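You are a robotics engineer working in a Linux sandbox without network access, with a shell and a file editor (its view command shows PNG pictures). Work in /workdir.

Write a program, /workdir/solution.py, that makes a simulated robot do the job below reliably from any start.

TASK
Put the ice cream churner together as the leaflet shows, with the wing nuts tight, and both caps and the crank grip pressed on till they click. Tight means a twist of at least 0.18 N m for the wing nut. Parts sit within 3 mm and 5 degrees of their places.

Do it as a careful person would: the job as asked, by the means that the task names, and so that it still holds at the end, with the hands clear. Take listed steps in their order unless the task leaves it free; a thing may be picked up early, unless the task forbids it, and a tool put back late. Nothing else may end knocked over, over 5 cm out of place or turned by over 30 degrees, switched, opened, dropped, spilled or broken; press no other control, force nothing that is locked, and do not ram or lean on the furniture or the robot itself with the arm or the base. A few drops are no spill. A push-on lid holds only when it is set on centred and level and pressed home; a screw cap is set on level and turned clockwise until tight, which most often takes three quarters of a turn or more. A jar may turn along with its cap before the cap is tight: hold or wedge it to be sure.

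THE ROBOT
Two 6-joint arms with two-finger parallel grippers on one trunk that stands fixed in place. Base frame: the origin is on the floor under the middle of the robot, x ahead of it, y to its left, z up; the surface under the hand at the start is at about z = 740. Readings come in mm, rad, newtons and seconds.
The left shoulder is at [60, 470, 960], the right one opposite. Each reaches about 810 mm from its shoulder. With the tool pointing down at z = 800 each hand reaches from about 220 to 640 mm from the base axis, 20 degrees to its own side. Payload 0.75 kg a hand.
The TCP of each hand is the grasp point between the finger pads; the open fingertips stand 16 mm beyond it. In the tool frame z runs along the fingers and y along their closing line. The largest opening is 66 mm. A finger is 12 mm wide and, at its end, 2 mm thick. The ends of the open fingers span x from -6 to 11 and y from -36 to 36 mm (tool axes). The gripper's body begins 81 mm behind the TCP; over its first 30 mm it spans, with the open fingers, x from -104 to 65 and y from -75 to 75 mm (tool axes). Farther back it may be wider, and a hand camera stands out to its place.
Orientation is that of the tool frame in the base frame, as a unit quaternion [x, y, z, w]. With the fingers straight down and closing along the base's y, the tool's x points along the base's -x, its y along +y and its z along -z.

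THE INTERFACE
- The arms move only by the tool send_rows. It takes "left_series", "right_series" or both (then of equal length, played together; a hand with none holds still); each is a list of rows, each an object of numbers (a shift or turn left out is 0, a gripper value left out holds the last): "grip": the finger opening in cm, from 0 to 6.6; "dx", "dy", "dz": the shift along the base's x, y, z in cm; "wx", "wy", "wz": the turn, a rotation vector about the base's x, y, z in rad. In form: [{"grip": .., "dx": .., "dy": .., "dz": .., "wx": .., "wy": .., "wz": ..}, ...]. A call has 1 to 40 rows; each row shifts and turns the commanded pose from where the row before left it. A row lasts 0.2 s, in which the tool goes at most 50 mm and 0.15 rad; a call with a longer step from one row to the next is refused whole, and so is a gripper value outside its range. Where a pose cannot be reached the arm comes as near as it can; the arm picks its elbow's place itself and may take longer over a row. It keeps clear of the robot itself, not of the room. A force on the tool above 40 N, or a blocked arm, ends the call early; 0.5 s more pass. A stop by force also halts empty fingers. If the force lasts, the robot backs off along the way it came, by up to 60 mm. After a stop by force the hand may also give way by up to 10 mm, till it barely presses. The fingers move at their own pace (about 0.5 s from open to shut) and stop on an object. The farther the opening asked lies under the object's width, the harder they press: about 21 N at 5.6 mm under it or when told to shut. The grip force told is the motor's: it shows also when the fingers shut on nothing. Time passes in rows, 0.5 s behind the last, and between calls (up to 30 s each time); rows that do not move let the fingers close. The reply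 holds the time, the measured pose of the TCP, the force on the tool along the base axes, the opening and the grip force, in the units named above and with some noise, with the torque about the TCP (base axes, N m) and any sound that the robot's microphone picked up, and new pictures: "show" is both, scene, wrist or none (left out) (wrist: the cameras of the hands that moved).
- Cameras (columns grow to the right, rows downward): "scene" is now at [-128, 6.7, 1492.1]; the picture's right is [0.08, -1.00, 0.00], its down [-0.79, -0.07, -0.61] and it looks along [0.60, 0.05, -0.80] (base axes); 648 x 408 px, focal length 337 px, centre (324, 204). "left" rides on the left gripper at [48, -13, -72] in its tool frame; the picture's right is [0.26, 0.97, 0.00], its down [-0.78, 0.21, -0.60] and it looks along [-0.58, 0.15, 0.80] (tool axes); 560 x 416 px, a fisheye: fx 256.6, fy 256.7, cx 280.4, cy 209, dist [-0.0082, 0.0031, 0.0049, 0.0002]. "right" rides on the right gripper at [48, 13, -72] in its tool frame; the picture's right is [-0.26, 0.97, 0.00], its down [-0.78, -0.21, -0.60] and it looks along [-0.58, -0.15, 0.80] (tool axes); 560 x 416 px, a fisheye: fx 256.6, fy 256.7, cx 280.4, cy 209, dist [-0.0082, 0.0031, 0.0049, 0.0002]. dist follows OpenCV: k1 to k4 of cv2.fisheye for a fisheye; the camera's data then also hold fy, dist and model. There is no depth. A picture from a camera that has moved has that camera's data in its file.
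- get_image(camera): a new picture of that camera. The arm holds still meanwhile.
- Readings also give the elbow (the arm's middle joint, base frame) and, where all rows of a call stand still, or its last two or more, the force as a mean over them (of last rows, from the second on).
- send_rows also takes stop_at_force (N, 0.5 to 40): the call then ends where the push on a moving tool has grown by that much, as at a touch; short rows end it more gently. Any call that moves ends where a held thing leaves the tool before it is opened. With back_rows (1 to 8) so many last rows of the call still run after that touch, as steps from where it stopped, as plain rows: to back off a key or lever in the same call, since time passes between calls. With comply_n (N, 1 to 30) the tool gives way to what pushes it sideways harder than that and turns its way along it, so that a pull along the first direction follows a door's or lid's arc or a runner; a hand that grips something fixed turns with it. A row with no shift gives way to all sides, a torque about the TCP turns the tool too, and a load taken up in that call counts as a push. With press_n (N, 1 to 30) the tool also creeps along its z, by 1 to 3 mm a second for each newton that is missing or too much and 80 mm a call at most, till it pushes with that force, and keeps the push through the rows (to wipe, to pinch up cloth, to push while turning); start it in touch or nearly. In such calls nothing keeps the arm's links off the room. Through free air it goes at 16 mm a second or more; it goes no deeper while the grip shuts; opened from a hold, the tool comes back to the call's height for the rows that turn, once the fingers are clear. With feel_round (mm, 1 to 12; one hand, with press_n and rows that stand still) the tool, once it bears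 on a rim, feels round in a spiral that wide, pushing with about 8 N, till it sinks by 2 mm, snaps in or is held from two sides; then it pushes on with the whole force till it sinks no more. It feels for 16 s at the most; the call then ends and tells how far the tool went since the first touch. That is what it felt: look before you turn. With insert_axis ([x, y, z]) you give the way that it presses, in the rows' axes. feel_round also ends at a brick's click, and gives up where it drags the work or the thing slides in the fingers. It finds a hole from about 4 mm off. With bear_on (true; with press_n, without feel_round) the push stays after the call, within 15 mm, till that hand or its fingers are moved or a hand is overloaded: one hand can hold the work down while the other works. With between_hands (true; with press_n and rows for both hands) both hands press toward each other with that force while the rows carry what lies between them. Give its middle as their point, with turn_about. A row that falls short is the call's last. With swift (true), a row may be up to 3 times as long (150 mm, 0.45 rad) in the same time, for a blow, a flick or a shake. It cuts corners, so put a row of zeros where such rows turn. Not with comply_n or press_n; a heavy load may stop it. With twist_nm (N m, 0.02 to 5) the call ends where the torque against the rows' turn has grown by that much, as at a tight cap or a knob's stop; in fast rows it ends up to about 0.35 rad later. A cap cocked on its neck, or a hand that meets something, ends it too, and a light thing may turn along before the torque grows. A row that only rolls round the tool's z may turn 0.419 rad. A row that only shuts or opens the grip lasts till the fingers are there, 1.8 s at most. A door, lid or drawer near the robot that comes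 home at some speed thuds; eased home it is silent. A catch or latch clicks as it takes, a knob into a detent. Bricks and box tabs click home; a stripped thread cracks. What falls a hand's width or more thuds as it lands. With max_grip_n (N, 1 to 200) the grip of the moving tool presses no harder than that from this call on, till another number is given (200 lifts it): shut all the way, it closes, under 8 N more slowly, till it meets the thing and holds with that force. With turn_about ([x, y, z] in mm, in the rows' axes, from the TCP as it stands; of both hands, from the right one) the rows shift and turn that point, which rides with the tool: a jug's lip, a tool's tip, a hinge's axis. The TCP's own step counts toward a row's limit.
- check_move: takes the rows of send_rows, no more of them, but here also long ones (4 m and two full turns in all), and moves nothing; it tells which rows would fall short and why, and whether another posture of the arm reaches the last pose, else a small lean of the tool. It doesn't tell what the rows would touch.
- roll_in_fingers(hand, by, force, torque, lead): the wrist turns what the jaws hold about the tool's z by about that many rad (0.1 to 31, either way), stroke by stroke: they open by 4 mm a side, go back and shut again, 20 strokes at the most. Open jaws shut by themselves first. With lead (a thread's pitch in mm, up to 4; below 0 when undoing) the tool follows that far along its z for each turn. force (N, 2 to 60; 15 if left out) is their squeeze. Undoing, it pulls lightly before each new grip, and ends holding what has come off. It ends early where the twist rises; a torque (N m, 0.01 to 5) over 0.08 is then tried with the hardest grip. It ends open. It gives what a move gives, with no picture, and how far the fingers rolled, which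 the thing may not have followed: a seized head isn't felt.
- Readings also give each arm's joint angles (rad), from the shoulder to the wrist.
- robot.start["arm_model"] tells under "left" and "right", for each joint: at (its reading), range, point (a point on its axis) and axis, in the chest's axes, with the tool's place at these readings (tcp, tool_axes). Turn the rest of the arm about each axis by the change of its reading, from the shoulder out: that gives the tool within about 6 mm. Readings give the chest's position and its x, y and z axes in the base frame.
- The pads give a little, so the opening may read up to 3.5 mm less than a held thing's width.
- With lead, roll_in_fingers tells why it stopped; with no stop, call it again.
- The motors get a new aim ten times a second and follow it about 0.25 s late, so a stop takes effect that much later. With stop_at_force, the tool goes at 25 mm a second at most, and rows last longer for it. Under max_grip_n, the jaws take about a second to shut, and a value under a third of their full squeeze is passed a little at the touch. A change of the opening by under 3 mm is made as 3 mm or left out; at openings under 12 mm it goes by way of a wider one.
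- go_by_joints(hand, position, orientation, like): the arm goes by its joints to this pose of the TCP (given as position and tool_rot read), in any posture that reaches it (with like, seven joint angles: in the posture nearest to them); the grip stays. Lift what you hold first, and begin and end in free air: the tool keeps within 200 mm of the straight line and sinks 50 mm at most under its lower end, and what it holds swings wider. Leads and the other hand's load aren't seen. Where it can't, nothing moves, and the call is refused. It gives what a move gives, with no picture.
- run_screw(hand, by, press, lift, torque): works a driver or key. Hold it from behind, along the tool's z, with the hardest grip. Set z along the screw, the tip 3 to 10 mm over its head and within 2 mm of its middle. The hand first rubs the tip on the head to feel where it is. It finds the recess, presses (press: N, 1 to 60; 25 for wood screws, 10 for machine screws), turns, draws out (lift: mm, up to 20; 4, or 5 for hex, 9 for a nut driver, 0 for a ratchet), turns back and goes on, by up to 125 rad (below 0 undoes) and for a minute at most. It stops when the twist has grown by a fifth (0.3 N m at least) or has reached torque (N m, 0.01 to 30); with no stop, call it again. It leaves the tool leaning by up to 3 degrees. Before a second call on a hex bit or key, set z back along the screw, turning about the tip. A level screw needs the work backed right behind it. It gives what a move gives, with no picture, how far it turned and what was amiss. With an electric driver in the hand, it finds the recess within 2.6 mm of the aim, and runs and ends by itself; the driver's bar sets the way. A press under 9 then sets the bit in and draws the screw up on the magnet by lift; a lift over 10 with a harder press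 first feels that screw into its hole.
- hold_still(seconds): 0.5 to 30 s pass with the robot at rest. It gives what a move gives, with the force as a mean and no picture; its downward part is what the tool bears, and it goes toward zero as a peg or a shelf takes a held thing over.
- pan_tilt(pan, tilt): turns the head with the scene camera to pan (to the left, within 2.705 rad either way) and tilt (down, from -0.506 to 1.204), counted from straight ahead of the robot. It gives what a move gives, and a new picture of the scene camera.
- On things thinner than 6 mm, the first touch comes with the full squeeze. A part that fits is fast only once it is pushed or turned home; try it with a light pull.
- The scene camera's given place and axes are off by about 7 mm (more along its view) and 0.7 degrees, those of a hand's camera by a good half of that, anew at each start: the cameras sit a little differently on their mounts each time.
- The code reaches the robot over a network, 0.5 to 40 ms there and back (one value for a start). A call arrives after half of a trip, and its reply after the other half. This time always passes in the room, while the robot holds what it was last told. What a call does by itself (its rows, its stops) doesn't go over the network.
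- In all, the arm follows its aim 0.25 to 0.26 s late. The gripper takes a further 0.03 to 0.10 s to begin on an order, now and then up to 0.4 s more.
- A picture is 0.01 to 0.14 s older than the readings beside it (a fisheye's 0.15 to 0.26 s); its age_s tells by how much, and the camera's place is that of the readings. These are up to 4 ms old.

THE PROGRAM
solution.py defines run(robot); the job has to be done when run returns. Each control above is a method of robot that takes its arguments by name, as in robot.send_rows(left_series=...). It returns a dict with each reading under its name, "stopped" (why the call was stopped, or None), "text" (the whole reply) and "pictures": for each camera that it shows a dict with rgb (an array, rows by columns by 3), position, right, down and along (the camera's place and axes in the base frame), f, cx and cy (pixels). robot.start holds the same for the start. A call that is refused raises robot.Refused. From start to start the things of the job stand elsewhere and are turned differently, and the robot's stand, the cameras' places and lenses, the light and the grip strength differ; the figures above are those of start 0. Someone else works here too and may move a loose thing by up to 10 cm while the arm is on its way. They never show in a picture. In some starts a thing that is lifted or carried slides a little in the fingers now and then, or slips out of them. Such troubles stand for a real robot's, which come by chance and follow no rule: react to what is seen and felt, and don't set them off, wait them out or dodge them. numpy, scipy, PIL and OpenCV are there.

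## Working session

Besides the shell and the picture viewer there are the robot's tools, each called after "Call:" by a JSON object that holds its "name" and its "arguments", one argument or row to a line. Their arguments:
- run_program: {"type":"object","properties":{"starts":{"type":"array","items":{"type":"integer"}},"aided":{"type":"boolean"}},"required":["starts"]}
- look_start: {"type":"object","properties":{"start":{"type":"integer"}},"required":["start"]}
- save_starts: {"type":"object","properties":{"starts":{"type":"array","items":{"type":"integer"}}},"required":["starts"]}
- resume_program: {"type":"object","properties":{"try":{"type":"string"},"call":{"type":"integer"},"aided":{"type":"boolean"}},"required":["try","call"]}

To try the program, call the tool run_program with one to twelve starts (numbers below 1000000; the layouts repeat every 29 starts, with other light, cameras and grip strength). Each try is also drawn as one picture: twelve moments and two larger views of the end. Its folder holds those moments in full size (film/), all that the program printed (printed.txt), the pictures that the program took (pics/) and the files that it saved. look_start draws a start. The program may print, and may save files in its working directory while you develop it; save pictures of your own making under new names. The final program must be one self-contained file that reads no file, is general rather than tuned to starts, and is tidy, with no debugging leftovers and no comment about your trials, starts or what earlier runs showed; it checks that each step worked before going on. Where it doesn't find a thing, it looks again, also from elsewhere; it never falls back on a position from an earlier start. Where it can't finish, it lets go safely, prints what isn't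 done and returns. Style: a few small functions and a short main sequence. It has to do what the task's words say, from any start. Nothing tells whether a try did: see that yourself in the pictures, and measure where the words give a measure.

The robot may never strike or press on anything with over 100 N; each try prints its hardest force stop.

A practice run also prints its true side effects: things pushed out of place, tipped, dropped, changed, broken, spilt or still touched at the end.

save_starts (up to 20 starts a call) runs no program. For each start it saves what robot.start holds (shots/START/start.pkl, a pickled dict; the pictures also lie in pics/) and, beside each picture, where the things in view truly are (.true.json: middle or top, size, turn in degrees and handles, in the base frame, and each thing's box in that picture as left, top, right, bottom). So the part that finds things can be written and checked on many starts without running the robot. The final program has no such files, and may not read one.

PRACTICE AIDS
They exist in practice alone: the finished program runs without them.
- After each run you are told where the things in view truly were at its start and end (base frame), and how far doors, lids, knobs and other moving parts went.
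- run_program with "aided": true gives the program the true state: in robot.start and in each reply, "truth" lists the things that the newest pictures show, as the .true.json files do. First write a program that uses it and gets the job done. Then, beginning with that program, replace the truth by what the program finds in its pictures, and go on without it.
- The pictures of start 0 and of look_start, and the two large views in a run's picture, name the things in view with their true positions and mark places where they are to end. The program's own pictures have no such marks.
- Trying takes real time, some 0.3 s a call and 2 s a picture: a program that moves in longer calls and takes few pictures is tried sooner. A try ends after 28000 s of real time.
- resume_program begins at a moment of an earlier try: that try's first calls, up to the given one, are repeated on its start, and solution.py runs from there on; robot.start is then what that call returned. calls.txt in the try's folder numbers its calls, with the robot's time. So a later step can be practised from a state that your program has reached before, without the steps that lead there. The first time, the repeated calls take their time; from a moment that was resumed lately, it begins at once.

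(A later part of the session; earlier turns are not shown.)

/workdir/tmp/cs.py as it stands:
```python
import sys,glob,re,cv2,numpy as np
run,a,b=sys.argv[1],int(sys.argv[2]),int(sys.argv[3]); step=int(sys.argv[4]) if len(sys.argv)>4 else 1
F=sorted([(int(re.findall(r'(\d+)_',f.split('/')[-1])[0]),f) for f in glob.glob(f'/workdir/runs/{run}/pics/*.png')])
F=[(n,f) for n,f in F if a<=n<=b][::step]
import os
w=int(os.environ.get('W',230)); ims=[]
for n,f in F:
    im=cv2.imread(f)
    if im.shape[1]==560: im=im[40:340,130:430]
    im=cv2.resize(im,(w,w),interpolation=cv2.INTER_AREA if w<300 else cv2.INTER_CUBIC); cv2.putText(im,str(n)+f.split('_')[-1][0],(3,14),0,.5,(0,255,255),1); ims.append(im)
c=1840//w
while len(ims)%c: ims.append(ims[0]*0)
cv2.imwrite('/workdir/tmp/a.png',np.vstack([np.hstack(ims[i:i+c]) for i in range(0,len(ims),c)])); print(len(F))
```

```bash
cd /workdir; cat src/bench.py
```

```text
from plan import *
from tune import *


# ---------------------------------------------------------------- handling things

LIFT = np.array([0, -1, 0, 0, 1, 0])
STEADY = {  # along and about which of its own axes a held part, seen end on, moves less than its pictures suggest
    "pack": (1, 1, 1, 1, 0.03, 1), **dict.fromkeys(("black cap", "white cap"), (0.6, 0.6, 0.1, 0.03, 0.03, 1))}
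DEG = np.repeat([1, 57.3], 3)  # DEV


def trace(*words):  # DEV
    print(*[np.round(w, 2) if isinstance(w, (float, np.ndarray, np.floating)) else w for w in words], flush=True)  # DEV


class Bench:
    """The two arms, the table and the things on it, as far as they are known."""

    def __init__(self, robot):
        self.robot, self.arms = robot, [Arm(robot, side) for side in SIDES]
        self.things, self.clues, self.rounds, self.drags = [], [], 0, 0
        self.table = self.head = self.site = None
        self.depths = cycle((1.2, 2.2, 0.4))

    def learn(self):
        """Looks the table over, up to three times, and tells if all the parts are found."""
        views = []
        for self.rounds in range(3):
            with suppress(Trouble):
                scene, more = tour(self.robot, self.arms, Arm.glide, self.rounds)
                views = views[-len(more):] + more
                self.table, self.things = understand(self.arms, scene, views)
                self.head = scene.pose
            if all(len(self.all(kind)) == KINDS[kind].count for kind in KINDS if kind != "rest"):
                return True
        return False

    def all(self, kind):
        return [thing for thing in self.things if thing.kind == kind]

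    def others(self, *things):
        return [other for other in self.things if other not in things]

    @property
    def churner(self):
        """The tub, followed by the parts that are seated in it."""
        return self.all("tub") + [thing for thing in self.things if thing.seated]

    @property
    def bridged(self):
        return any(part.kind == "bridge" for part in self.churner)

    def nearest_arm(self, point):
        return min(self.arms, key=lambda arm: norm(shoulder(arm.side) - point))

    def relief(self, but=None):
        return Relief(self.table, self.others(but))

    def take_stock(self):
        """Looks the whole table over again, and finds anew whatever is no longer where it was."""
        self.rounds += 1
        scene, views = tour(self.robot, self.arms, self.travel, self.rounds)
        scene.pose, self.table.bare = self.head, np.maximum(self.table.bare, Table(views).bare)
        tub = find([scene] + views, self.table, "tub", [], [STANDING]) or self.all("tub")[0]
        turn = wrap(yaw_of(tub.pose) - yaw_of(self.all("tub")[0].pose), np.pi)
        hint = upright(*tub.pose[:2, 3], yaw_of(self.all("tub")[0].pose) + turn)
        if not self.track_churner(best_views(views, tub, 4), hint):
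            raise Lost("the tub is not to be seen")
        loose = self.others(*self.churner)
        doubted = [thing for thing in loose if settle(views, thing, self.things, 2, 0.05) < thing.least + 0.1]
        trace("stock", [(t.kind, float(round(t.score, 2))) for t in loose])
        kept, views, self.clues = [t for t in self.things if t not in doubted], views + self.clues, []
        self.things = find_all([scene] + views, self.table, KINDS, list(kept), fallen=True)
        for thing in self.things[len(kept):]:
            orient(best_views(views, thing, 6), thing, solids(self.things, thing))
            trace("  found", thing.kind, thing.score, thing.middle, lean_of(thing.pose))
        for thing in doubted:
            if len(self.all(thing.kind)) < KINDS[thing.kind].count and thing.score > thing.least - 0.08:
                self.things.append(thing)

    def bulk(self, arm):
        """Points all over the hand and what it holds, in the tool's frame."""
        load = apply(inv(arm.hold), arm.held.shape.points[::9]) if arm.held else np.zeros((0, 3))
        return np.r_[BODY, finger_points(arm.opening)[0], load]

    def above(self, arm, tool, least=25):
        """The pose straight above a tool pose in which the hand is clear of everything near it."""
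        return raised(tool, max(least, 14 - self.relief(arm.held).room(carried(tool, self.bulk(arm)), 20)))

    def travel(self, arm, goal):
        """Goes to a posture, as high as it takes to pass over everything, with the other arm out of the way."""
        for other in self.arms:
            if other is not arm and abs(other.q - other.home()).max() > 0.2 and abs(goal - arm.home()).max() > 0.2:
                self.travel(other, other.home())
        relief, bulk, goal = self.relief(arm.held), self.bulk(arm), np.clip(goal, LOWEST, HIGHEST)

        def room(lift):
            path = np.linspace(arm.q, goal, 30) + LIFT * lift
            return relief.room(carried(np.array([arm.pose(q) for q in path]), bulk), 20).min()

        lift = next((lift for lift in np.arange(0, 0.6, 0.04) if room(lift) > 8 + 60 * min(lift, 0.2)), 0.6)
        stops = [np.clip(q + LIFT * lift, LOWEST, HIGHEST) for q in (arm.q, goal)]
        arm.glide(*stops * bool(lift), goal)

    def hover(self, arm, tool, least=25):
        self.travel(arm, arm.angles(self.above(arm, tool, least)))

    def rise(self, arm):
        arm.slide(self.above(arm, arm.tool))

    def look(self, arm, *holds):
        """Takes a picture, measures in it how the held thing sits in the fingers, and blanks that thing out."""
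        view = arm.look()
        if arm.held:
            self.measure_hold(arm, view, [arm.hold, *holds])
            for solid in arm.held.shape.solids:
                view.cover(apply(arm.held.pose, solid.ends[:, 0]), 3)
        return view

    def measure_hold(self, arm, view, holds):
        thing, fits = arm.held, []
        near = [t for t in self.others(thing) if norm(t.middle - view.tool[:3, 3]) < 170]
        for doubt, handicap in ((thing.play, 0), (3, 0.04)):
            for pose in (view.tool @ inv(hold) for hold in holds):
                own, tool = (np.kron(np.eye(2), axes[:3, :3]) for axes in (pose, view.tool))
                spread = own * doubt @ own.T @ tool * (2, 1, 2, 0.06, 0.1, 0.06)
                fit = Fit(view, thing.shape, pose, about(apply(view.tool, PINCH) - pose[:3, 3]) @ spread, solids(near))
                fits.append((fit.score - handicap, fit))
            best = max(fits, key=lambda pair: pair[0])[1]
            if best.score > 0.55:
                break
        trace("  hold", self.robot.n, best.score, gap(view.tool @ inv(holds[0]), best.pose) * DEG, arm.opening)
        if best.score < thing.least:
            raise Lost(f"the {thing.kind} is not seen in the fingers")
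        thing.pose = best.pose
        if thing.kind == "nut" and arm.opening > 25:  # held by its tips, it may be set down as if its wings lay level
            thing.pose = best.pose @ turned(Z, wrap(yaw_of(inv(best.pose) @ view.tool @ turned(Z, np.pi / 2)), np.pi))
        before = thing.pose
        orient([view], thing)
        thing.origin, arm.hold = thing.origin @ inv(before) @ thing.pose, inv(thing.pose) @ view.tool
        if before[:3, 2] @ thing.pose[:3, 2] < 0:
            raise Trouble(f"the {thing.kind} is held the wrong way up")

    def refit(self, views, thing, shift=3.0, swing=0.08):
        """Corrects the pose of a thing by close views, and tells whether they show it."""
        spread = np.c_[thing.freedom(shift, swing), camera_spread(views[0], thing.pose, 0.6, 0.002)]
        around = solids([t for t in self.things if all(t is not arm.held for arm in self.arms)], thing)
        turns = quarters(8)[:4] if thing.kind == "nut" and lean_of(thing.pose) < 0.7 and swing > 0.15 else [STANDING]
        fit = max((Fit(views, thing.shape, thing.pose @ turn, spread, around) for turn in turns), key=SCORE)
        trace("  see", self.robot.n, thing.kind, fit.score, gap(thing.pose, fit.pose) * DEG)
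        if fit.score > thing.least:
            thing.pose, thing.score = fit.pose, fit.score
        return fit.score > thing.least

    def track_churner(self, views, *hints):
        """Corrects the pose of the tub and of all the parts seated in it, and tells whether the views show it."""
        parts, tub = self.churner, self.churner[0]
        group = Shape(*[Placed(solid, inv(tub.pose) @ t.pose) for t in parts for solid in t.shape.solids], spacing=3)

        def fit(pose, doubt):
            spread = np.c_[tub.freedom(4, 0.06) * doubt, camera_spread(views[0], pose, 0.3, 0.001)]
            return Fit(views, group, pose, spread)

        best = fit(tub.pose, 1)
        for pose, doubt in [(tub.pose, 3)] + [(hint, 2) for hint in hints]:
            if best.score < 0.48:
                best = max(best, fit(pose, doubt), key=SCORE)
        first = best  # DEV
        if not self.bridged:  # it is so nearly round that it also fits fairly well when turned
            other = max((fit(best.pose @ turned(Z, 0.12 * step), 1) for step in (1, -1, 2, -2, 3, -3)), key=SCORE)
            best = other if other.score > best.score + 0.02 else best
        trace("  churner", best.score, gap(tub.pose, best.pose) * DEG, "" if first is best else f"JUMP {first.score:.2f}")
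        if best.score < 0.28:
            return False
        self.shift_churner(best.pose)
        return True

    def shift_churner(self, pose):
        shift = upright(*pose[:2, 3], yaw_of(pose)) @ inv(self.churner[0].pose)
        for part in self.churner:
            part.pose = shift @ part.pose

    def miss(self, thing, view, how):
        """Gives a thing up as lost, and keeps the view that failed to show it as a clue."""
        self.things, self.clues = self.others(thing) if thing.movable else self.things, [view]
        raise Lost(f"the {thing.kind} {how}")

    def seize(self, arm, thing, grasp):
        """Looks at a thing from close by and shuts the fingers on it."""
        grasps = grasps_for(thing.kind)
        arm.grip(OPEN)
        self.hover(arm, thing.pose @ grasps.poses[grasp], 35)
        view, expected = arm.look(), thing.pose
        if not (self.track_churner([view]) if thing.kind == "tub"
                else self.refit([view], thing) or self.refit([view], thing, 8, 0.25)):
            self.miss(thing, view, "is not where it was")
        orient([view], thing, solids(self.things, thing))
        thing.square_up()
        if norm(gap(expected, thing.pose) * np.repeat([1, 40], 3)) > 8:
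            raise Trouble(f"the {thing.kind} lies otherwise than thought")
        tool, width = thing.pose @ grasps.poses[grasp], grasps.widths[grasp]
        if thing.kind == "nut" and lean_of(thing.pose) > 0.7:
            tool = raised(tool, TABLE - 0.5 - apply(tool, finger_points(width)[0])[:, 2].min())
        opening = min(grasps.openings[grasp] + 8, OPEN)
        if self.relief().room(carried(tool, finger_points(opening)[0]), 3) < -0.5:
            opening = grasps.openings[grasp]
        arm.grip(opening)
        arm.alight(raised(tool, 24), 2, 2)
        arm.slide(raised(tool, 10))
        arm.alight(tool, 1.2)
        miss = gap(tool, arm.tool)  # DEV
        arm.grip(0)
        trace("  shut", arm.opening, grasps.widths[grasp], miss[:3], arm.reply[arm.side + "_grip_force"])
        if not max(width - 4.5, 0.5) < arm.opening < width + 4 + 20 * grasps.askew[grasp]:
            arm.grip(opening)
            raise Trouble(f"the fingers missed the {thing.kind}")
        arm.held, arm.hold = thing, inv(thing.pose) @ arm.tool
        thing.origin, thing.play = thing.pose, 1 if grasps.askew[grasp] else STEADY.get(thing.kind, 1)

    def pick(self, arm, thing, grasp):
        self.seize(arm, thing, grasp)
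        self.rise(arm)
        self.look(arm, grasps_for(thing.kind).squared[grasp])

    def release(self, arm):
        if arm.held and arm.held.kind == "tub":
            self.shift_churner(arm.tool @ inv(arm.hold))
        elif arm.held:
            arm.held.pose = arm.tool @ inv(arm.hold)
        arm.held = None
        arm.grip(arm.opening + 11)
        self.rise(arm)
        arm.grip(OPEN)

    def lay(self, arm, pose):
        thing, tool = arm.held, pose @ arm.hold
        arm.slide(raised(tool, 12))
        arm.alight(raised(tool, 1.5), 2)
        arm.slide(raised(tool, -2))
        self.release(arm)
        if lean_of(pose) < 0.7 and thing.kind != "bridge":
            thing.pose = upright(*thing.pose[:2, 3], yaw_of(thing.pose))

    def set_down(self, arm, pose):
        """Stands the held thing on the table."""
        thing = arm.held
        self.hover(arm, pose @ arm.hold)
        self.look(arm)
        self.lay(arm, pose)
        self.spot(arm, thing, "did not stay as it was set down")

    def spot(self, arm, thing, how):
        """Corrects the pose of a thing that may be well off, by a picture from where the hand is."""
        if not self.refit([view := arm.look()], thing, 4, 0.15) and not self.refit([view], thing, 12, 0.4):
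            self.miss(thing, view, how)
        return view

    def examine(self, thing):
        """Tells the foot of a lying grip or cap from its top, by a close look at each end."""
        peeks, thing.votes = [best_peek(self.arms, thing, end, self.relief(thing)) for end in (1, -1)], 0
        for cost, arm, tool in peeks:
            if cost < np.inf:
                self.hover(arm, tool, 0)
                orient([self.spot(arm, thing, "is not where it was")], thing, solids(self.things, thing))
                trace("  peek", self.robot.n, arm.side, cost, thing.votes, thing.pose[:3, 2])
        thing.votes = 10 * thing.votes

    def approach(self, arm, thing, tool):
        """Goes above a tool pose, and makes sure from there that the thing still lies about where it was."""
        arm.grip(OPEN)
        self.hover(arm, tool, 35)
        expected = thing.pose
        orient([self.spot(arm, thing, "is not where it was")], thing, solids(self.things, thing))
        if norm(gap(expected, thing.pose)[:3]) > 8:
            raise Trouble(f"the {thing.kind} lies otherwise than thought")

    def drag_pack(self, arm, pack, way):
        """Drags a lying pack over the table by two fingertips pressed on it."""
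        self.approach(arm, pack, draggings(pack)[1][way][0])
        poses, paths = draggings(pack)
        arm.grip(56)
        arm.slide(raised(paths[way][0], 12))
        arm.slide(raised(paths[way][0], -14), pace=6)
        arm.trail(raised(paths[way], -14))
        trace("  dragged", self.robot.n, gap(paths[way][-1], arm.tool) * DEG, arm.reply[arm.side + "_wrist_force"])
        pack.pose = poses[way[0], -2]
        self.release(arm)
        self.spot(arm, pack, "did not follow the fingertips")

    def raise_pack(self, arm, pack, way):
        """Stands a lying pack up by the stub on its top."""
        self.approach(arm, pack, raisings(pack)[1][way][0])
        poses, paths, _ = raisings(pack)
        along = pack.pose[:3, 2]
        pinch = raised(paths[way][0], -next(self.depths))
        arm.grip(22)
        arm.slide(frame(8 * along + 20 * Z) @ pinch)
        arm.slide(frame(8 * along) @ pinch, pace=6)
        arm.alight(frame(4 * along) @ pinch, 0.7, 4, along)
        arm.alight(frame(-3 * along) @ pinch, 1.2, 3, along)
        miss = gap(pinch, arm.tool)  # DEV
        arm.grip(0)
        trace("  stub", self.robot.n, arm.opening, miss[:3] @ pack.pose[:3, :3], arm.reply[arm.side + "_grip_force"])
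        if not 6 < arm.opening < 13:
            raise Trouble("the fingers missed the pack's stub")
        arm.trail([*paths[way][:-1], raised(paths[way][-1], 14)])
        trace("  raised", self.robot.n, arm.opening, gap(paths[way][-1], arm.tool) * DEG)
        for force in (18, 13):  # in an eased grip it swings down till it hangs plumb
            arm.grip(0, force)
        arm.slide(raised(paths[way][-1], -2), pace=4)
        pack.pose = upright(*poses[way[0], -1, :2, 3], yaw_of(poses[way[0], -1]))
        self.release(arm)
        self.spot(arm, pack, "did not stand up")

    def stand_up(self, pack):
        """Makes one move toward standing a lying pack up, and tells if there is one."""
        scene = self.arms, self.table, pack, self.relief(pack)
        move, (cost, arm, way) = self.raise_pack, best_raising(*scene)
        trace("raising", cost, way, arm.side)
        if cost > 2 and (dragging := best_dragging(*scene))[0] < cost - 0.3:
            move, (cost, arm, way) = self.drag_pack, dragging
            trace("dragging", cost, way, arm.side)
        if cost < np.inf:
            move(arm, pack, way)
        return cost < np.inf

    def clear_hands(self):
        """Puts back what the hands still hold, and lifts them clear."""
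        for arm in self.arms:
            if arm.opening < 0.5:
                arm.held = None
            if arm.held and arm.held.movable:
                with suppress(Trouble):
                    self.rise(arm)
                    self.hover(arm, arm.held.origin @ arm.hold)
                    self.lay(arm, arm.held.origin)
            if arm.held or arm.opening < OPEN - 2:
                with suppress(Trouble):
                    self.release(arm)

    def withdraw(self):
        self.clear_hands()
        for arm in self.arms:
            with suppress(Trouble):
                self.travel(arm, arm.home())

    def drag(self, tub, site):
        """Slides the tub toward a site by its wall or a lug, as far as one hold reaches; tells if there is a way."""
        grasps, relief = grasps_for("tub"), Relief(self.table, self.others(*self.churner))
        stages = np.array([nudged(tub.pose, gap(tub.pose, site) * share) for share in np.linspace(0, 1, 11)])
        own = grasps.own_costs(self.table, tub.pose, grasps.poses)
        own += Relief(self.table, self.churner[1:]).crowding(tub.pose @ grasps.poses, grasps.openings)
        costs = np.maximum.accumulate(grasps.efforts(self.arms, stages, grasps.poses, own, relief))
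        rolls = np.stack([arm.angles(stages[:, None] @ grasps.poses)[..., 5] for arm in self.arms], 1)
        costs[abs(rolls - rolls[0]) > 3] = np.inf
        costs = costs - 1.0 * np.arange(11)[:, None, None]
        last, arm, grasp = np.unravel_index(costs.argmin(), costs.shape)
        trace("drag", last, arm, costs.min() + last)
        if not last:
            return False
        arm, self.drags = self.arms[arm], self.drags + 1
        self.seize(arm, tub, grasp)
        arm.trail(tub.pose @ inv(stages[0]) @ stages[:last + 1] @ arm.hold)
        trace("  dragged", gap(stages[last] @ arm.hold, arm.tool))
        self.release(arm)
        if not self.track_churner([arm.look()]):
            raise Lost("the tub did not follow the hand")
        return True
```

```bash
cd /workdir; W=320 python3 tmp/cs.py 071_start59 808 850; sed -n 812,846p runs/071_start59/calls.txt | cut -c1-200; grep -n "def orient" -A32 src/things.py
```

```text
12
812 1840.8 s send_rows
813 1843.0 s send_rows
814 1843.7 s send_rows
815 1845.4 s send_rows
816 1846.7 s send_rows
817 1850.1 s send_rows
818 1853.5 s send_rows
819 1854.6 s send_rows
820 1856.4 s send_rows
821 1857.9 s send_rows
822 1858.7 s send_rows
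823 1866.7 s send_rows
824 1873.9 s send_rows
825 1874.7 s send_rows
826 1876.5 s send_rows
827 1877.2 s send_rows
828 1879.5 s send_rows
829 1880.6 s send_rows
830 1882.8 s send_rows
831 1885.0 s send_rows
832 1887.1 s send_rows
833 1889.3 s send_rows
834 1890.4 s send_rows
835 1893.8 s send_rows
836 1897.1 s send_rows
837 1905.7 s send_rows
838 1906.6 s send_rows
839 1910.0 s send_rows
840 1918.6 s send_rows
841 1919.9 s send_rows
842 1922.1 s send_rows
843 1923.5 s send_rows
844 1925.4 s send_rows
845 1926.1 s send_rows
846 1928.0 s send_rows
114:def orient(views, thing, others=()):
115-    """Chooses among the poses in which a thing looks nearly alike, by all the views of it so far."""
116-    if thing.kind not in ALIKE or thing.kind == "pack" and lean_of(thing.pose) < 0.7:
117-        return
118-    poses = thing.pose @ ALIKE[thing.kind]
119-    votes = thing.votes + np.zeros(len(poses))
120-    for (i, pose), view in product(enumerate(poses), views):
121-        if thing.kind in CLICKING:
122-            pose = Fit(view, thing.shape, pose, (1, 1, 0.5, 0, 0, 0), others, wide=False).pose
123-            votes[i] += 60 * hole_votes(view, thing, pose, others)
124-        votes[i] += stub_votes(view, pose, others) if thing.kind == "pack" else edge_votes(view, thing, pose, others)
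125-    thing.pose, thing.votes = poses[votes.argmax()], np.roll(votes, -votes.argmax())
126-
127-
128-def solids(things, but=None):
129-    return [(t.shape, t.pose) for t in things if t is not but]
130-
131-
132-def on_plan(plan, points):
133-    """What a plan of the ground holds at these points."""
134-    return sample(plan, (points[..., 1::-1] - GROUND[0, 0, ::-1]) / CELL)
135-
136-
137-class Table:
138-    """A plan of the table: where it is bare, and where it is open, that is clear of the leaflet."""
139-
140-    def __init__(self, views):
141-        seen = np.sort([sample(v.colour("table") * v.clear, v.pixels(level(GROUND, TABLE))) for v in views], 0)
142-        self.bare = seen[-1 - len(views) // 8:].mean(0)
143-        bare = cv2.morphologyEx(np.uint8(self.bare > 0.4), cv2.MORPH_OPEN, np.ones((5, 5)))
144-        outline = max(cv2.findContours(bare, cv2.RETR_EXTERNAL, cv2.CHAIN_APPROX_SIMPLE)[0], key=cv2.contourArea)
145-        self.top = cv2.fillConvexPoly(bare * 0, cv2.convexHull(outline), 1)
146-        hidden = (1 - bare) * (GROUND[..., 0] > 560) * np.maximum.accumulate(self.top)
```

View /workdir/tmp/a.png

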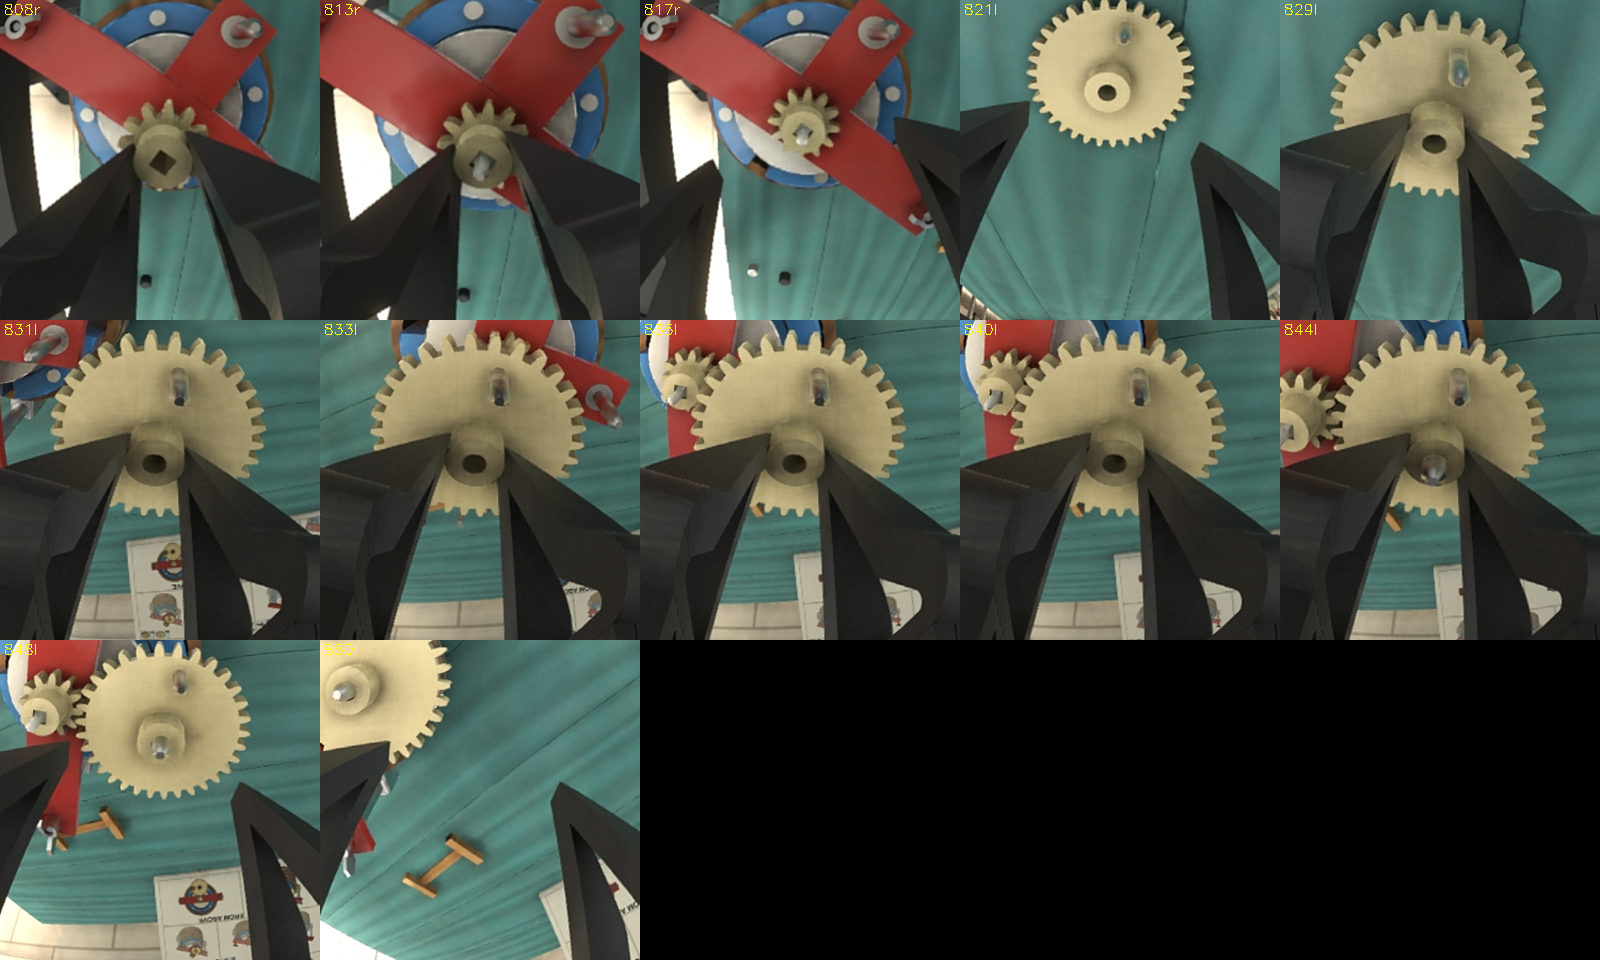

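```bash
cd /workdir; cat tmp/cs.py; W=320 python3 tmp/cs.py 071_start59 868 915
```

```text
import sys,glob,re,cv2,numpy as np
run,a,b=sys.argv[1],int(sys.argv[2]),int(sys.argv[3]); step=int(sys.argv[4]) if len(sys.argv)>4 else 1
F=sorted([(int(re.findall(r'(\d+)_',f.split('/')[-1])[0]),f) for f in glob.glob(f'/workdir/runs/{run}/pics/*.png')])
F=[(n,f) for n,f in F if a<=n<=b][::step]
import os
w=int(os.environ.get('W',230)); ims=[]
for n,f in F:
    im=cv2.imread(f)
    if im.shape[1]==560: im=im[40:340,130:430]
    im=cv2.resize(im,(w,w),interpolation=cv2.INTER_AREA if w<300 else cv2.INTER_CUBIC); cv2.putText(im,str(n)+f.split('_')[-1][0],(3,14),0,.5,(0,255,255),1); ims.append(im)
c=1840//w
while len(ims)%c: ims.append(ims[0]*0)
cv2.imwrite('/workdir/tmp/a.png',np.vstack([np.hstack(ims[i:i+c]) for i in range(0,len(ims),c)])); print(len(F))
11
```

View /workdir/tmp/a.png

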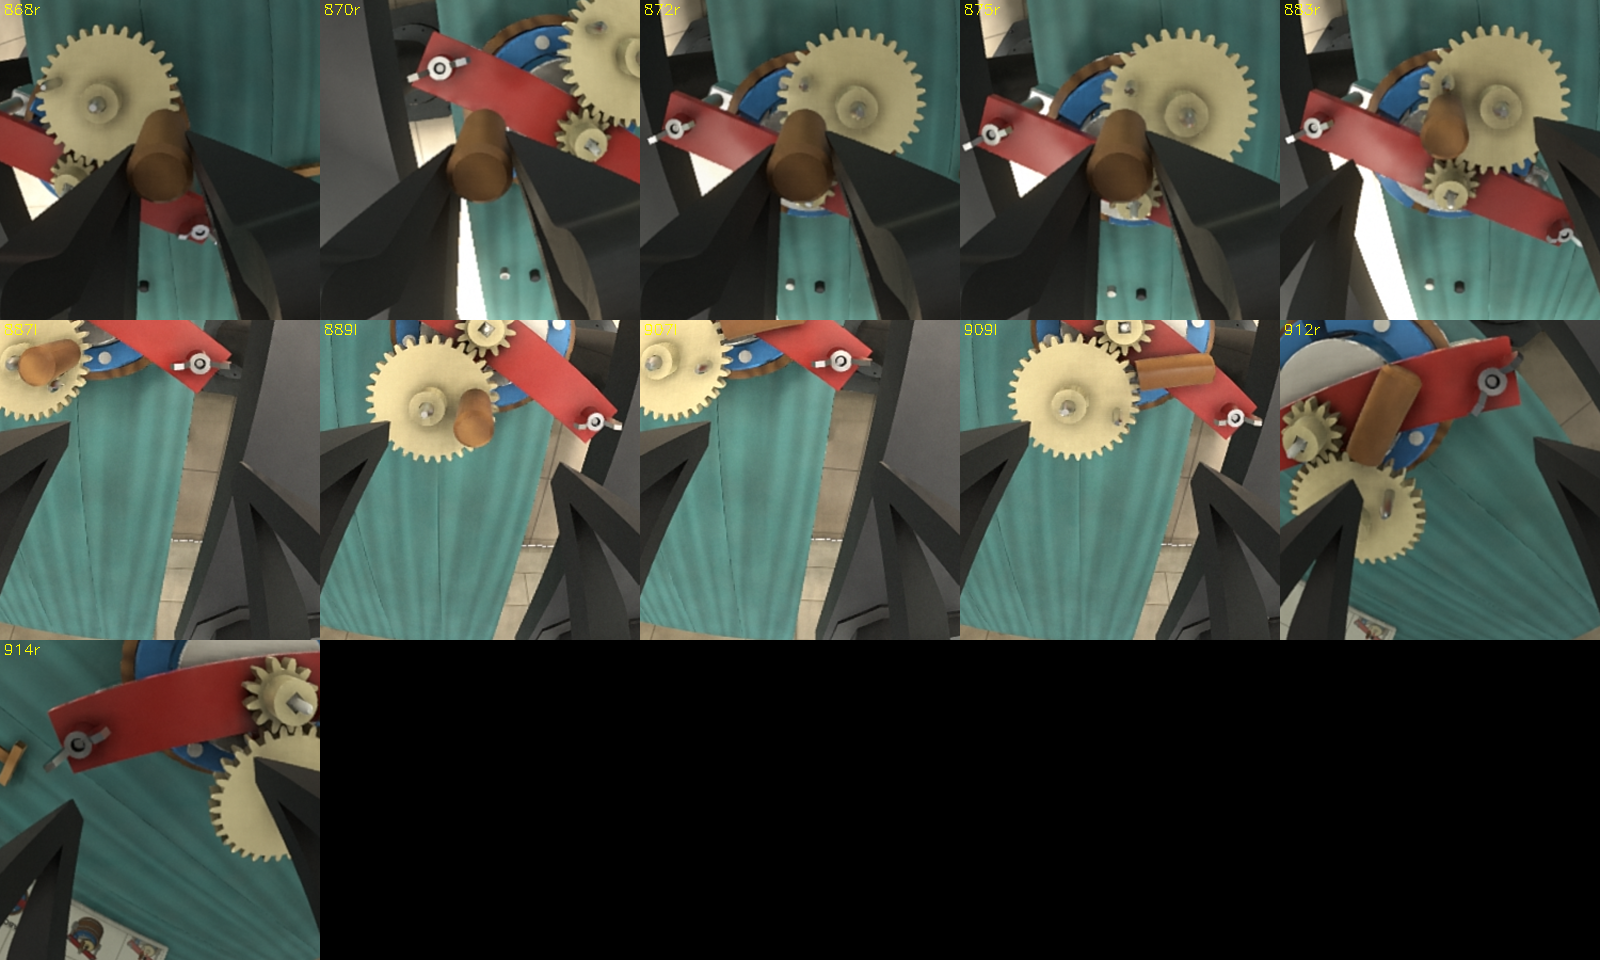

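```bash
cd /workdir; cat src/things.py
```

```text
from fit import *
from parts import *


# ---------------------------------------------------------------- finding the parts

STANDING, LYING, ON_ITS_HUB = np.eye(4), turned(X, np.pi / 2), turned(X, 1.69)
Kind = namedtuple("Kind", "count tint period starts stances")
KINDS = {  # the turn after which a kind looks the same, the turns to try, and how it may lie, as laid out first
    "tub": Kind(1, "wood", np.pi, 8, [STANDING]),
    "pack": Kind(4, "blue", 2 * np.pi, 6, [STANDING, turned(Y, np.pi / 2), turned(Y, -np.pi / 2)]),
    "large gear": Kind(1, "brass", 2 * np.pi, 1, [STANDING]), "lid": Kind(1, "white", 0, 1, [STANDING]),
    "bridge": Kind(1, "red", 2 * np.pi, 4, [STANDING]), "can": Kind(1, "dark", 0, 1, [STANDING, LYING]),
    "dasher": Kind(1, "white", np.pi / 2, 3, [STANDING, LYING @ turned(Z, np.pi / 4)]),
    "small gear": Kind(1, "brass", np.pi / 2, 1, [STANDING]), "rest": Kind(1, "wood", np.pi, 4, [STANDING]),
    "grip": Kind(1, "wood", 0, 1, [LYING, STANDING]), "white cap": Kind(1, "white", 0, 1, [STANDING, LYING]),
    "black cap": Kind(1, "dark", 0, 1, [STANDING, LYING]),
    "nut": Kind(2, "steel", np.pi, 4, [ON_ITS_HUB, STANDING])}
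CLICKING = ("grip", "black cap", "white cap")
ALIKE = {"large gear": quarters(32), "small gear": quarters(12)[:3], "pack": [STANDING, frame(Z * 96, X * np.pi)],
         **{kind: [STANDING, frame(2 * SHAPES[kind].middle, X * np.pi)] for kind in CLICKING}}
CELL = 4.0
GROUND = lattice((100, -800), (1000, 900), CELL)


class Thing:
    seated = tight = False
    score = votes = 0

    def __init__(self, kind, pose):
        self.kind, self.shape, self.pose = kind, SHAPES[kind], pose

    @property
    def middle(self):
        return apply(self.pose, self.shape.middle)

    @property
    def radius(self):
        return self.shape.points[:, 0].max()

    @property
    def length(self):
        return self.shape.points[:, 2].max()

    @property
    def movable(self):
        return not self.seated and self.kind not in ("tub", "rest")

    @property
    def done(self):
        return self.tight if self.kind in ("nut", *CLICKING) else self.seated

    @property
    def least(self):
        """The share of its edges that pictures have to show for it to count as there."""
        return {"tub": 0.28, "can": 0.28, "dasher": 0.34, "bridge": 0.32}.get(self.kind, 0.37)

    def freedom(self, shift, swing):
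        """The spread of its pose as it lies on the table, on something else or in its seat."""
        perched = self.kind == "bridge" or apply(self.pose, self.shape.points)[:, 2].min() > TABLE + 6
        loose, lying = 0.5 * (perched and not self.seated), lean_of(self.pose) > 0.7
        spins = bool(KINDS[self.kind].period or lying)
        spread = np.diag([shift, shift, shift * loose, swing * loose, swing * loose, swing * spins])
        if self.kind == "bridge" and self.seated:
            spread[3:, 3] = 0.06 * self.pose[:3, 0]
        if lying and KINDS[self.kind].period:
            spread[3:, 3] = 0.1 * self.pose[:3, 2]
        return about(self.middle - self.pose[:3, 3]) @ spread[:, spread.any(0)]

    def square_up(self):
        """Takes a nut on its side to lie with level wings, as it will between the fingers."""
        if self.kind == "nut" and lean_of(self.pose) > 0.7:
            lying = upright(0, 0, np.arctan2(self.pose[0, 2], -self.pose[1, 2]), TABLE + 7.35) @ ON_ITS_HUB
            self.pose = frame((self.middle - apply(lying, self.shape.middle)) * (1, 1, 0)) @ lying


def edge_votes(view, thing, pose, others):
    """How much a view speaks for a pose, by the edges of the thing's last solid."""
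    trace = Trace(view, Shape(thing.shape.solids[-1], spacing=0.5), pose, [(thing.shape, pose), *others], 2000)
    return (trace.misfits(1.2)[1] - 0.2) @ trace.lengths if len(trace.index) else 0


def face_tones(view, pose, points, facing, others):
    """The tones at points on a face of a thing, which of them the view shows, and how well it sees that face."""
    eye, points = view.pose[:3, 3], apply(pose, points)
    shown, squarely = sample(view.clear, view.pixels(points)) > 0, unit(eye - points[0]) @ pose[:3, :3] @ facing
    for shape, place in others:
        shown &= ~shape.blocks(apply(inv(place), points), apply(inv(place), eye))
    weight = squarely * (500 / norm(eye - points[0])) ** 2
    return sample(view.tone, view.pixels(points)), shown, weight * (squarely >= 0.3 and shown[:12].all())


def hole_votes(view, thing, pose, others):
    """How much a view speaks for a pose of the grip or a cap, by the dark hole that only its foot has."""
    up = 1 if apply(inv(pose), view.pose[:3, 3])[2] > 0 else -1
    rings = np.r_[circle(0.12, 4), circle(0.28, 8), circle(0.6, 12)] * thing.radius
    tones, shown, weight = face_tones(view, pose, level(rings, thing.length * (up > 0)), up * Z, others)
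    if not weight or shown.sum() < 16:
        return 0
    darkness = 1 - np.sort(tones[:12].mean(1))[2] / np.median(tones[12:][shown[12:]].mean(1))
    return -up * min(darkness - 0.1, 0.14) * weight


def stub_votes(view, pose, others):
    """How much a view speaks for a pose of a pack, by the pale stub that only its top has."""
    spots = np.r_[STUB + level(np.r_[circle(1.5, 4), circle(4, 8)], 0), level(polar(STUB[0], ARC[1:-1]), 96)]
    tones, shown, weight = face_tones(view, pose, spots, Z, others)
    if not weight or shown.sum() < 18:
        return 0
    paleness = 1 - np.median(tones[12:, 0][shown[12:]]) / np.sort(tones[:12, 0])[-4]
    return min(paleness - 0.17, 0.15) * weight


def orient(views, thing, others=()):
    """Chooses among the poses in which a thing looks nearly alike, by all the views of it so far."""
    if thing.kind not in ALIKE or thing.kind == "pack" and lean_of(thing.pose) < 0.7:
        return
    poses = thing.pose @ ALIKE[thing.kind]
    votes = thing.votes + np.zeros(len(poses))
    for (i, pose), view in product(enumerate(poses), views):
        if thing.kind in CLICKING:
            pose = Fit(view, thing.shape, pose, (1, 1, 0.5, 0, 0, 0), others, wide=False).pose
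            votes[i] += 60 * hole_votes(view, thing, pose, others)
        votes[i] += stub_votes(view, pose, others) if thing.kind == "pack" else edge_votes(view, thing, pose, others)
    thing.pose, thing.votes = poses[votes.argmax()], np.roll(votes, -votes.argmax())


def solids(things, but=None):
    return [(t.shape, t.pose) for t in things if t is not but]


def on_plan(plan, points):
    """What a plan of the ground holds at these points."""
    return sample(plan, (points[..., 1::-1] - GROUND[0, 0, ::-1]) / CELL)


class Table:
    """A plan of the table: where it is bare, and where it is open, that is clear of the leaflet."""

    def __init__(self, views):
        seen = np.sort([sample(v.colour("table") * v.clear, v.pixels(level(GROUND, TABLE))) for v in views], 0)
        self.bare = seen[-1 - len(views) // 8:].mean(0)
        bare = cv2.morphologyEx(np.uint8(self.bare > 0.4), cv2.MORPH_OPEN, np.ones((5, 5)))
        outline = max(cv2.findContours(bare, cv2.RETR_EXTERNAL, cv2.CHAIN_APPROX_SIMPLE)[0], key=cv2.contourArea)
        self.top = cv2.fillConvexPoly(bare * 0, cv2.convexHull(outline), 1)
        hidden = (1 - bare) * (GROUND[..., 0] > 560) * np.maximum.accumulate(self.top)
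        self.leaflet = cv2.morphologyEx(hidden, cv2.MORPH_OPEN, np.ones((10, 85)), borderValue=0)
        self.leaflet = np.maximum.accumulate(cv2.dilate(self.leaflet, np.ones((5, 25))) * hidden)
        self.open = self.vacant = cv2.erode(self.top * (1 - self.leaflet), np.ones((3, 3)))

    def avoid(self, point):
        """Keeps whatever covers the table near a point from being taken as room to set things down."""
        covered = cv2.morphologyEx(np.uint8(self.bare < 0.4), cv2.MORPH_OPEN, np.ones((2, 2)))
        self.vacant = self.vacant * (1 - covered * (np.linalg.norm(GROUND - point[:2], axis=2) < 125))


def unexplained(view, table, things):
    """Which pixels show neither the room nor the robot nor one of these things."""
    free = view.clear * on_plan(table.open, view.on_level(lattice((0, 0), view.clear.shape, 1)[..., ::-1], TABLE))
    for thing in things:
        for solid in thing.shape.solids:
            pixels = view.pixels(apply(thing.pose, solid.ends[:, 0]))
            if abs(pixels).max() < 1500:
                cv2.fillConvexPoly(free, cv2.convexHull(np.int32(pixels)), 0)
    return np.float32(cv2.erode(free, np.ones((3, 3))))


def guesses(views, table, kind, known, stance, shaded):
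    """Poses on the table in which a thing of that kind would cover its colour, the best first."""
    shape, rng = SHAPES[kind], np.random.default_rng(0)
    body = shape.filling[:60] if kind != "can" else level(np.r_[circle(38, 12), circle(15, 4)], 114)
    height = TABLE - apply(stance, shape.points)[:, 2].min() + 12 * (kind == "bridge")
    lying = frame((*-apply(stance, body).mean(0)[:2], height)) @ stance
    body, outline = apply(lying, body), apply(lying, shape.points)
    ring = outline[(outline[:, :2] @ circle(1, 12).T).argmax(0)] + level(circle(7, 12), 0)
    masks = [unexplained(view, table, known) for view in views]
    layers = [np.dstack([view.colour(KINDS[kind].tint, shaded) * mask, mask]) for view, mask in zip(views, masks)]

    def paint(points):
        like, seen = sum(sample(layer, view.pixels(points)) for view, layer in zip(views, layers)).T
        return (like / (seen + 0.3 * np.sqrt(len(views)))).T

    def merit(places):
        turns, shifts = Rotation.from_rotvec(places[:, 2:] * -Z).as_matrix(), level(places[:, None, :2], 0)
        return paint(body @ turns + shifts).mean(1) * (0.1 + on_plan(table.bare, ring @ turns + shifts).mean(1))

    size = np.linalg.norm(body[:, :2], axis=1).mean()
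    heat = cv2.GaussianBlur(paint(level(GROUND, body[:, 2].mean())), (0, 0), size / CELL / 2) * table.open
    peaks = np.argwhere((heat == cv2.dilate(heat, np.ones((int(size / 3) + 5,) * 2))) & (heat > 0.04))
    found = []
    for cell in peaks[np.argsort(-heat[tuple(peaks.T)])][:8]:
        places = np.c_[GROUND[tuple(cell)] + rng.normal(0, 2 + size / 4, (300, 2)), rng.uniform(0, 7, 300)]
        places = np.repeat(places[np.argsort(-merit(places))[:10]], 20, 0) + rng.normal(0, (2, 2, 0.1), (200, 3))
        merits = merit(places)
        found.append((merits.max(), upright(*places[merits.argmax()], 0) @ lying))
    return sorted(found, key=lambda guess: -guess[0])


def best_views(views, thing, count):
    """The views that show most of the thing."""
    points = apply(thing.pose, thing.shape.filling[:30])
    shown = [sample(v.clear, v.pixels(points)).mean() ** 2 / norm(v.pose[:3, 3] - thing.middle) for v in views]
    return [views[i] for i in np.argsort(shown)[::-1][:count]]


def settle(views, thing, others, shift, swing, all_round=False):
    """Fits a thing to the views, if asked from several turns about its middle, and tells how well it fits."""
    views, fits, kind = best_views(views, thing, 4), [], KINDS[thing.kind]
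    period, starts = (2 * np.pi, 2 * kind.starts) if lean_of(thing.pose) > 0.7 else (kind.period, kind.starts)
    for angle in np.arange(starts if all_round else 1) * period / starts:
        start = Thing(thing.kind, frame(thing.middle, Z * angle) @ frame(-thing.middle) @ thing.pose)
        fits.append(Fit(views, thing.shape, start.pose, start.freedom(shift, swing), solids(others, thing)))
    best = max(fits, key=SCORE)
    unhidden = sum(len(Trace(view, thing.shape, best.pose).index) for view in views)
    thing.pose, thing.score = best.pose, best.score * min(1, best.seen / (0.6 * unhidden + 1))
    return thing.score


def find(views, table, kind, known, stances, shaded=False):
    """One more thing of a kind, or None if the views show none."""
    found = []
    for stance in stances:
        options, tried = guesses(views, table, kind, known, stance, shaded), []
        for merit, pose in options:
            if merit > 0.4 * options[0][0] and not any(thing.score > 0.52 for _, thing in tried):
                thing = Thing(kind, pose)
                score = settle(views, thing, known, 8, 0.25, all_round=True)
                tried.append((merit * score ** 3 * (1.4 if stance is stances[0] else 1), thing))
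        found += tried
    thing = max(found, key=lambda pair: pair[0], default=(0, None))[1]
    return thing if thing and thing.score > thing.least + 0.03 else None
```

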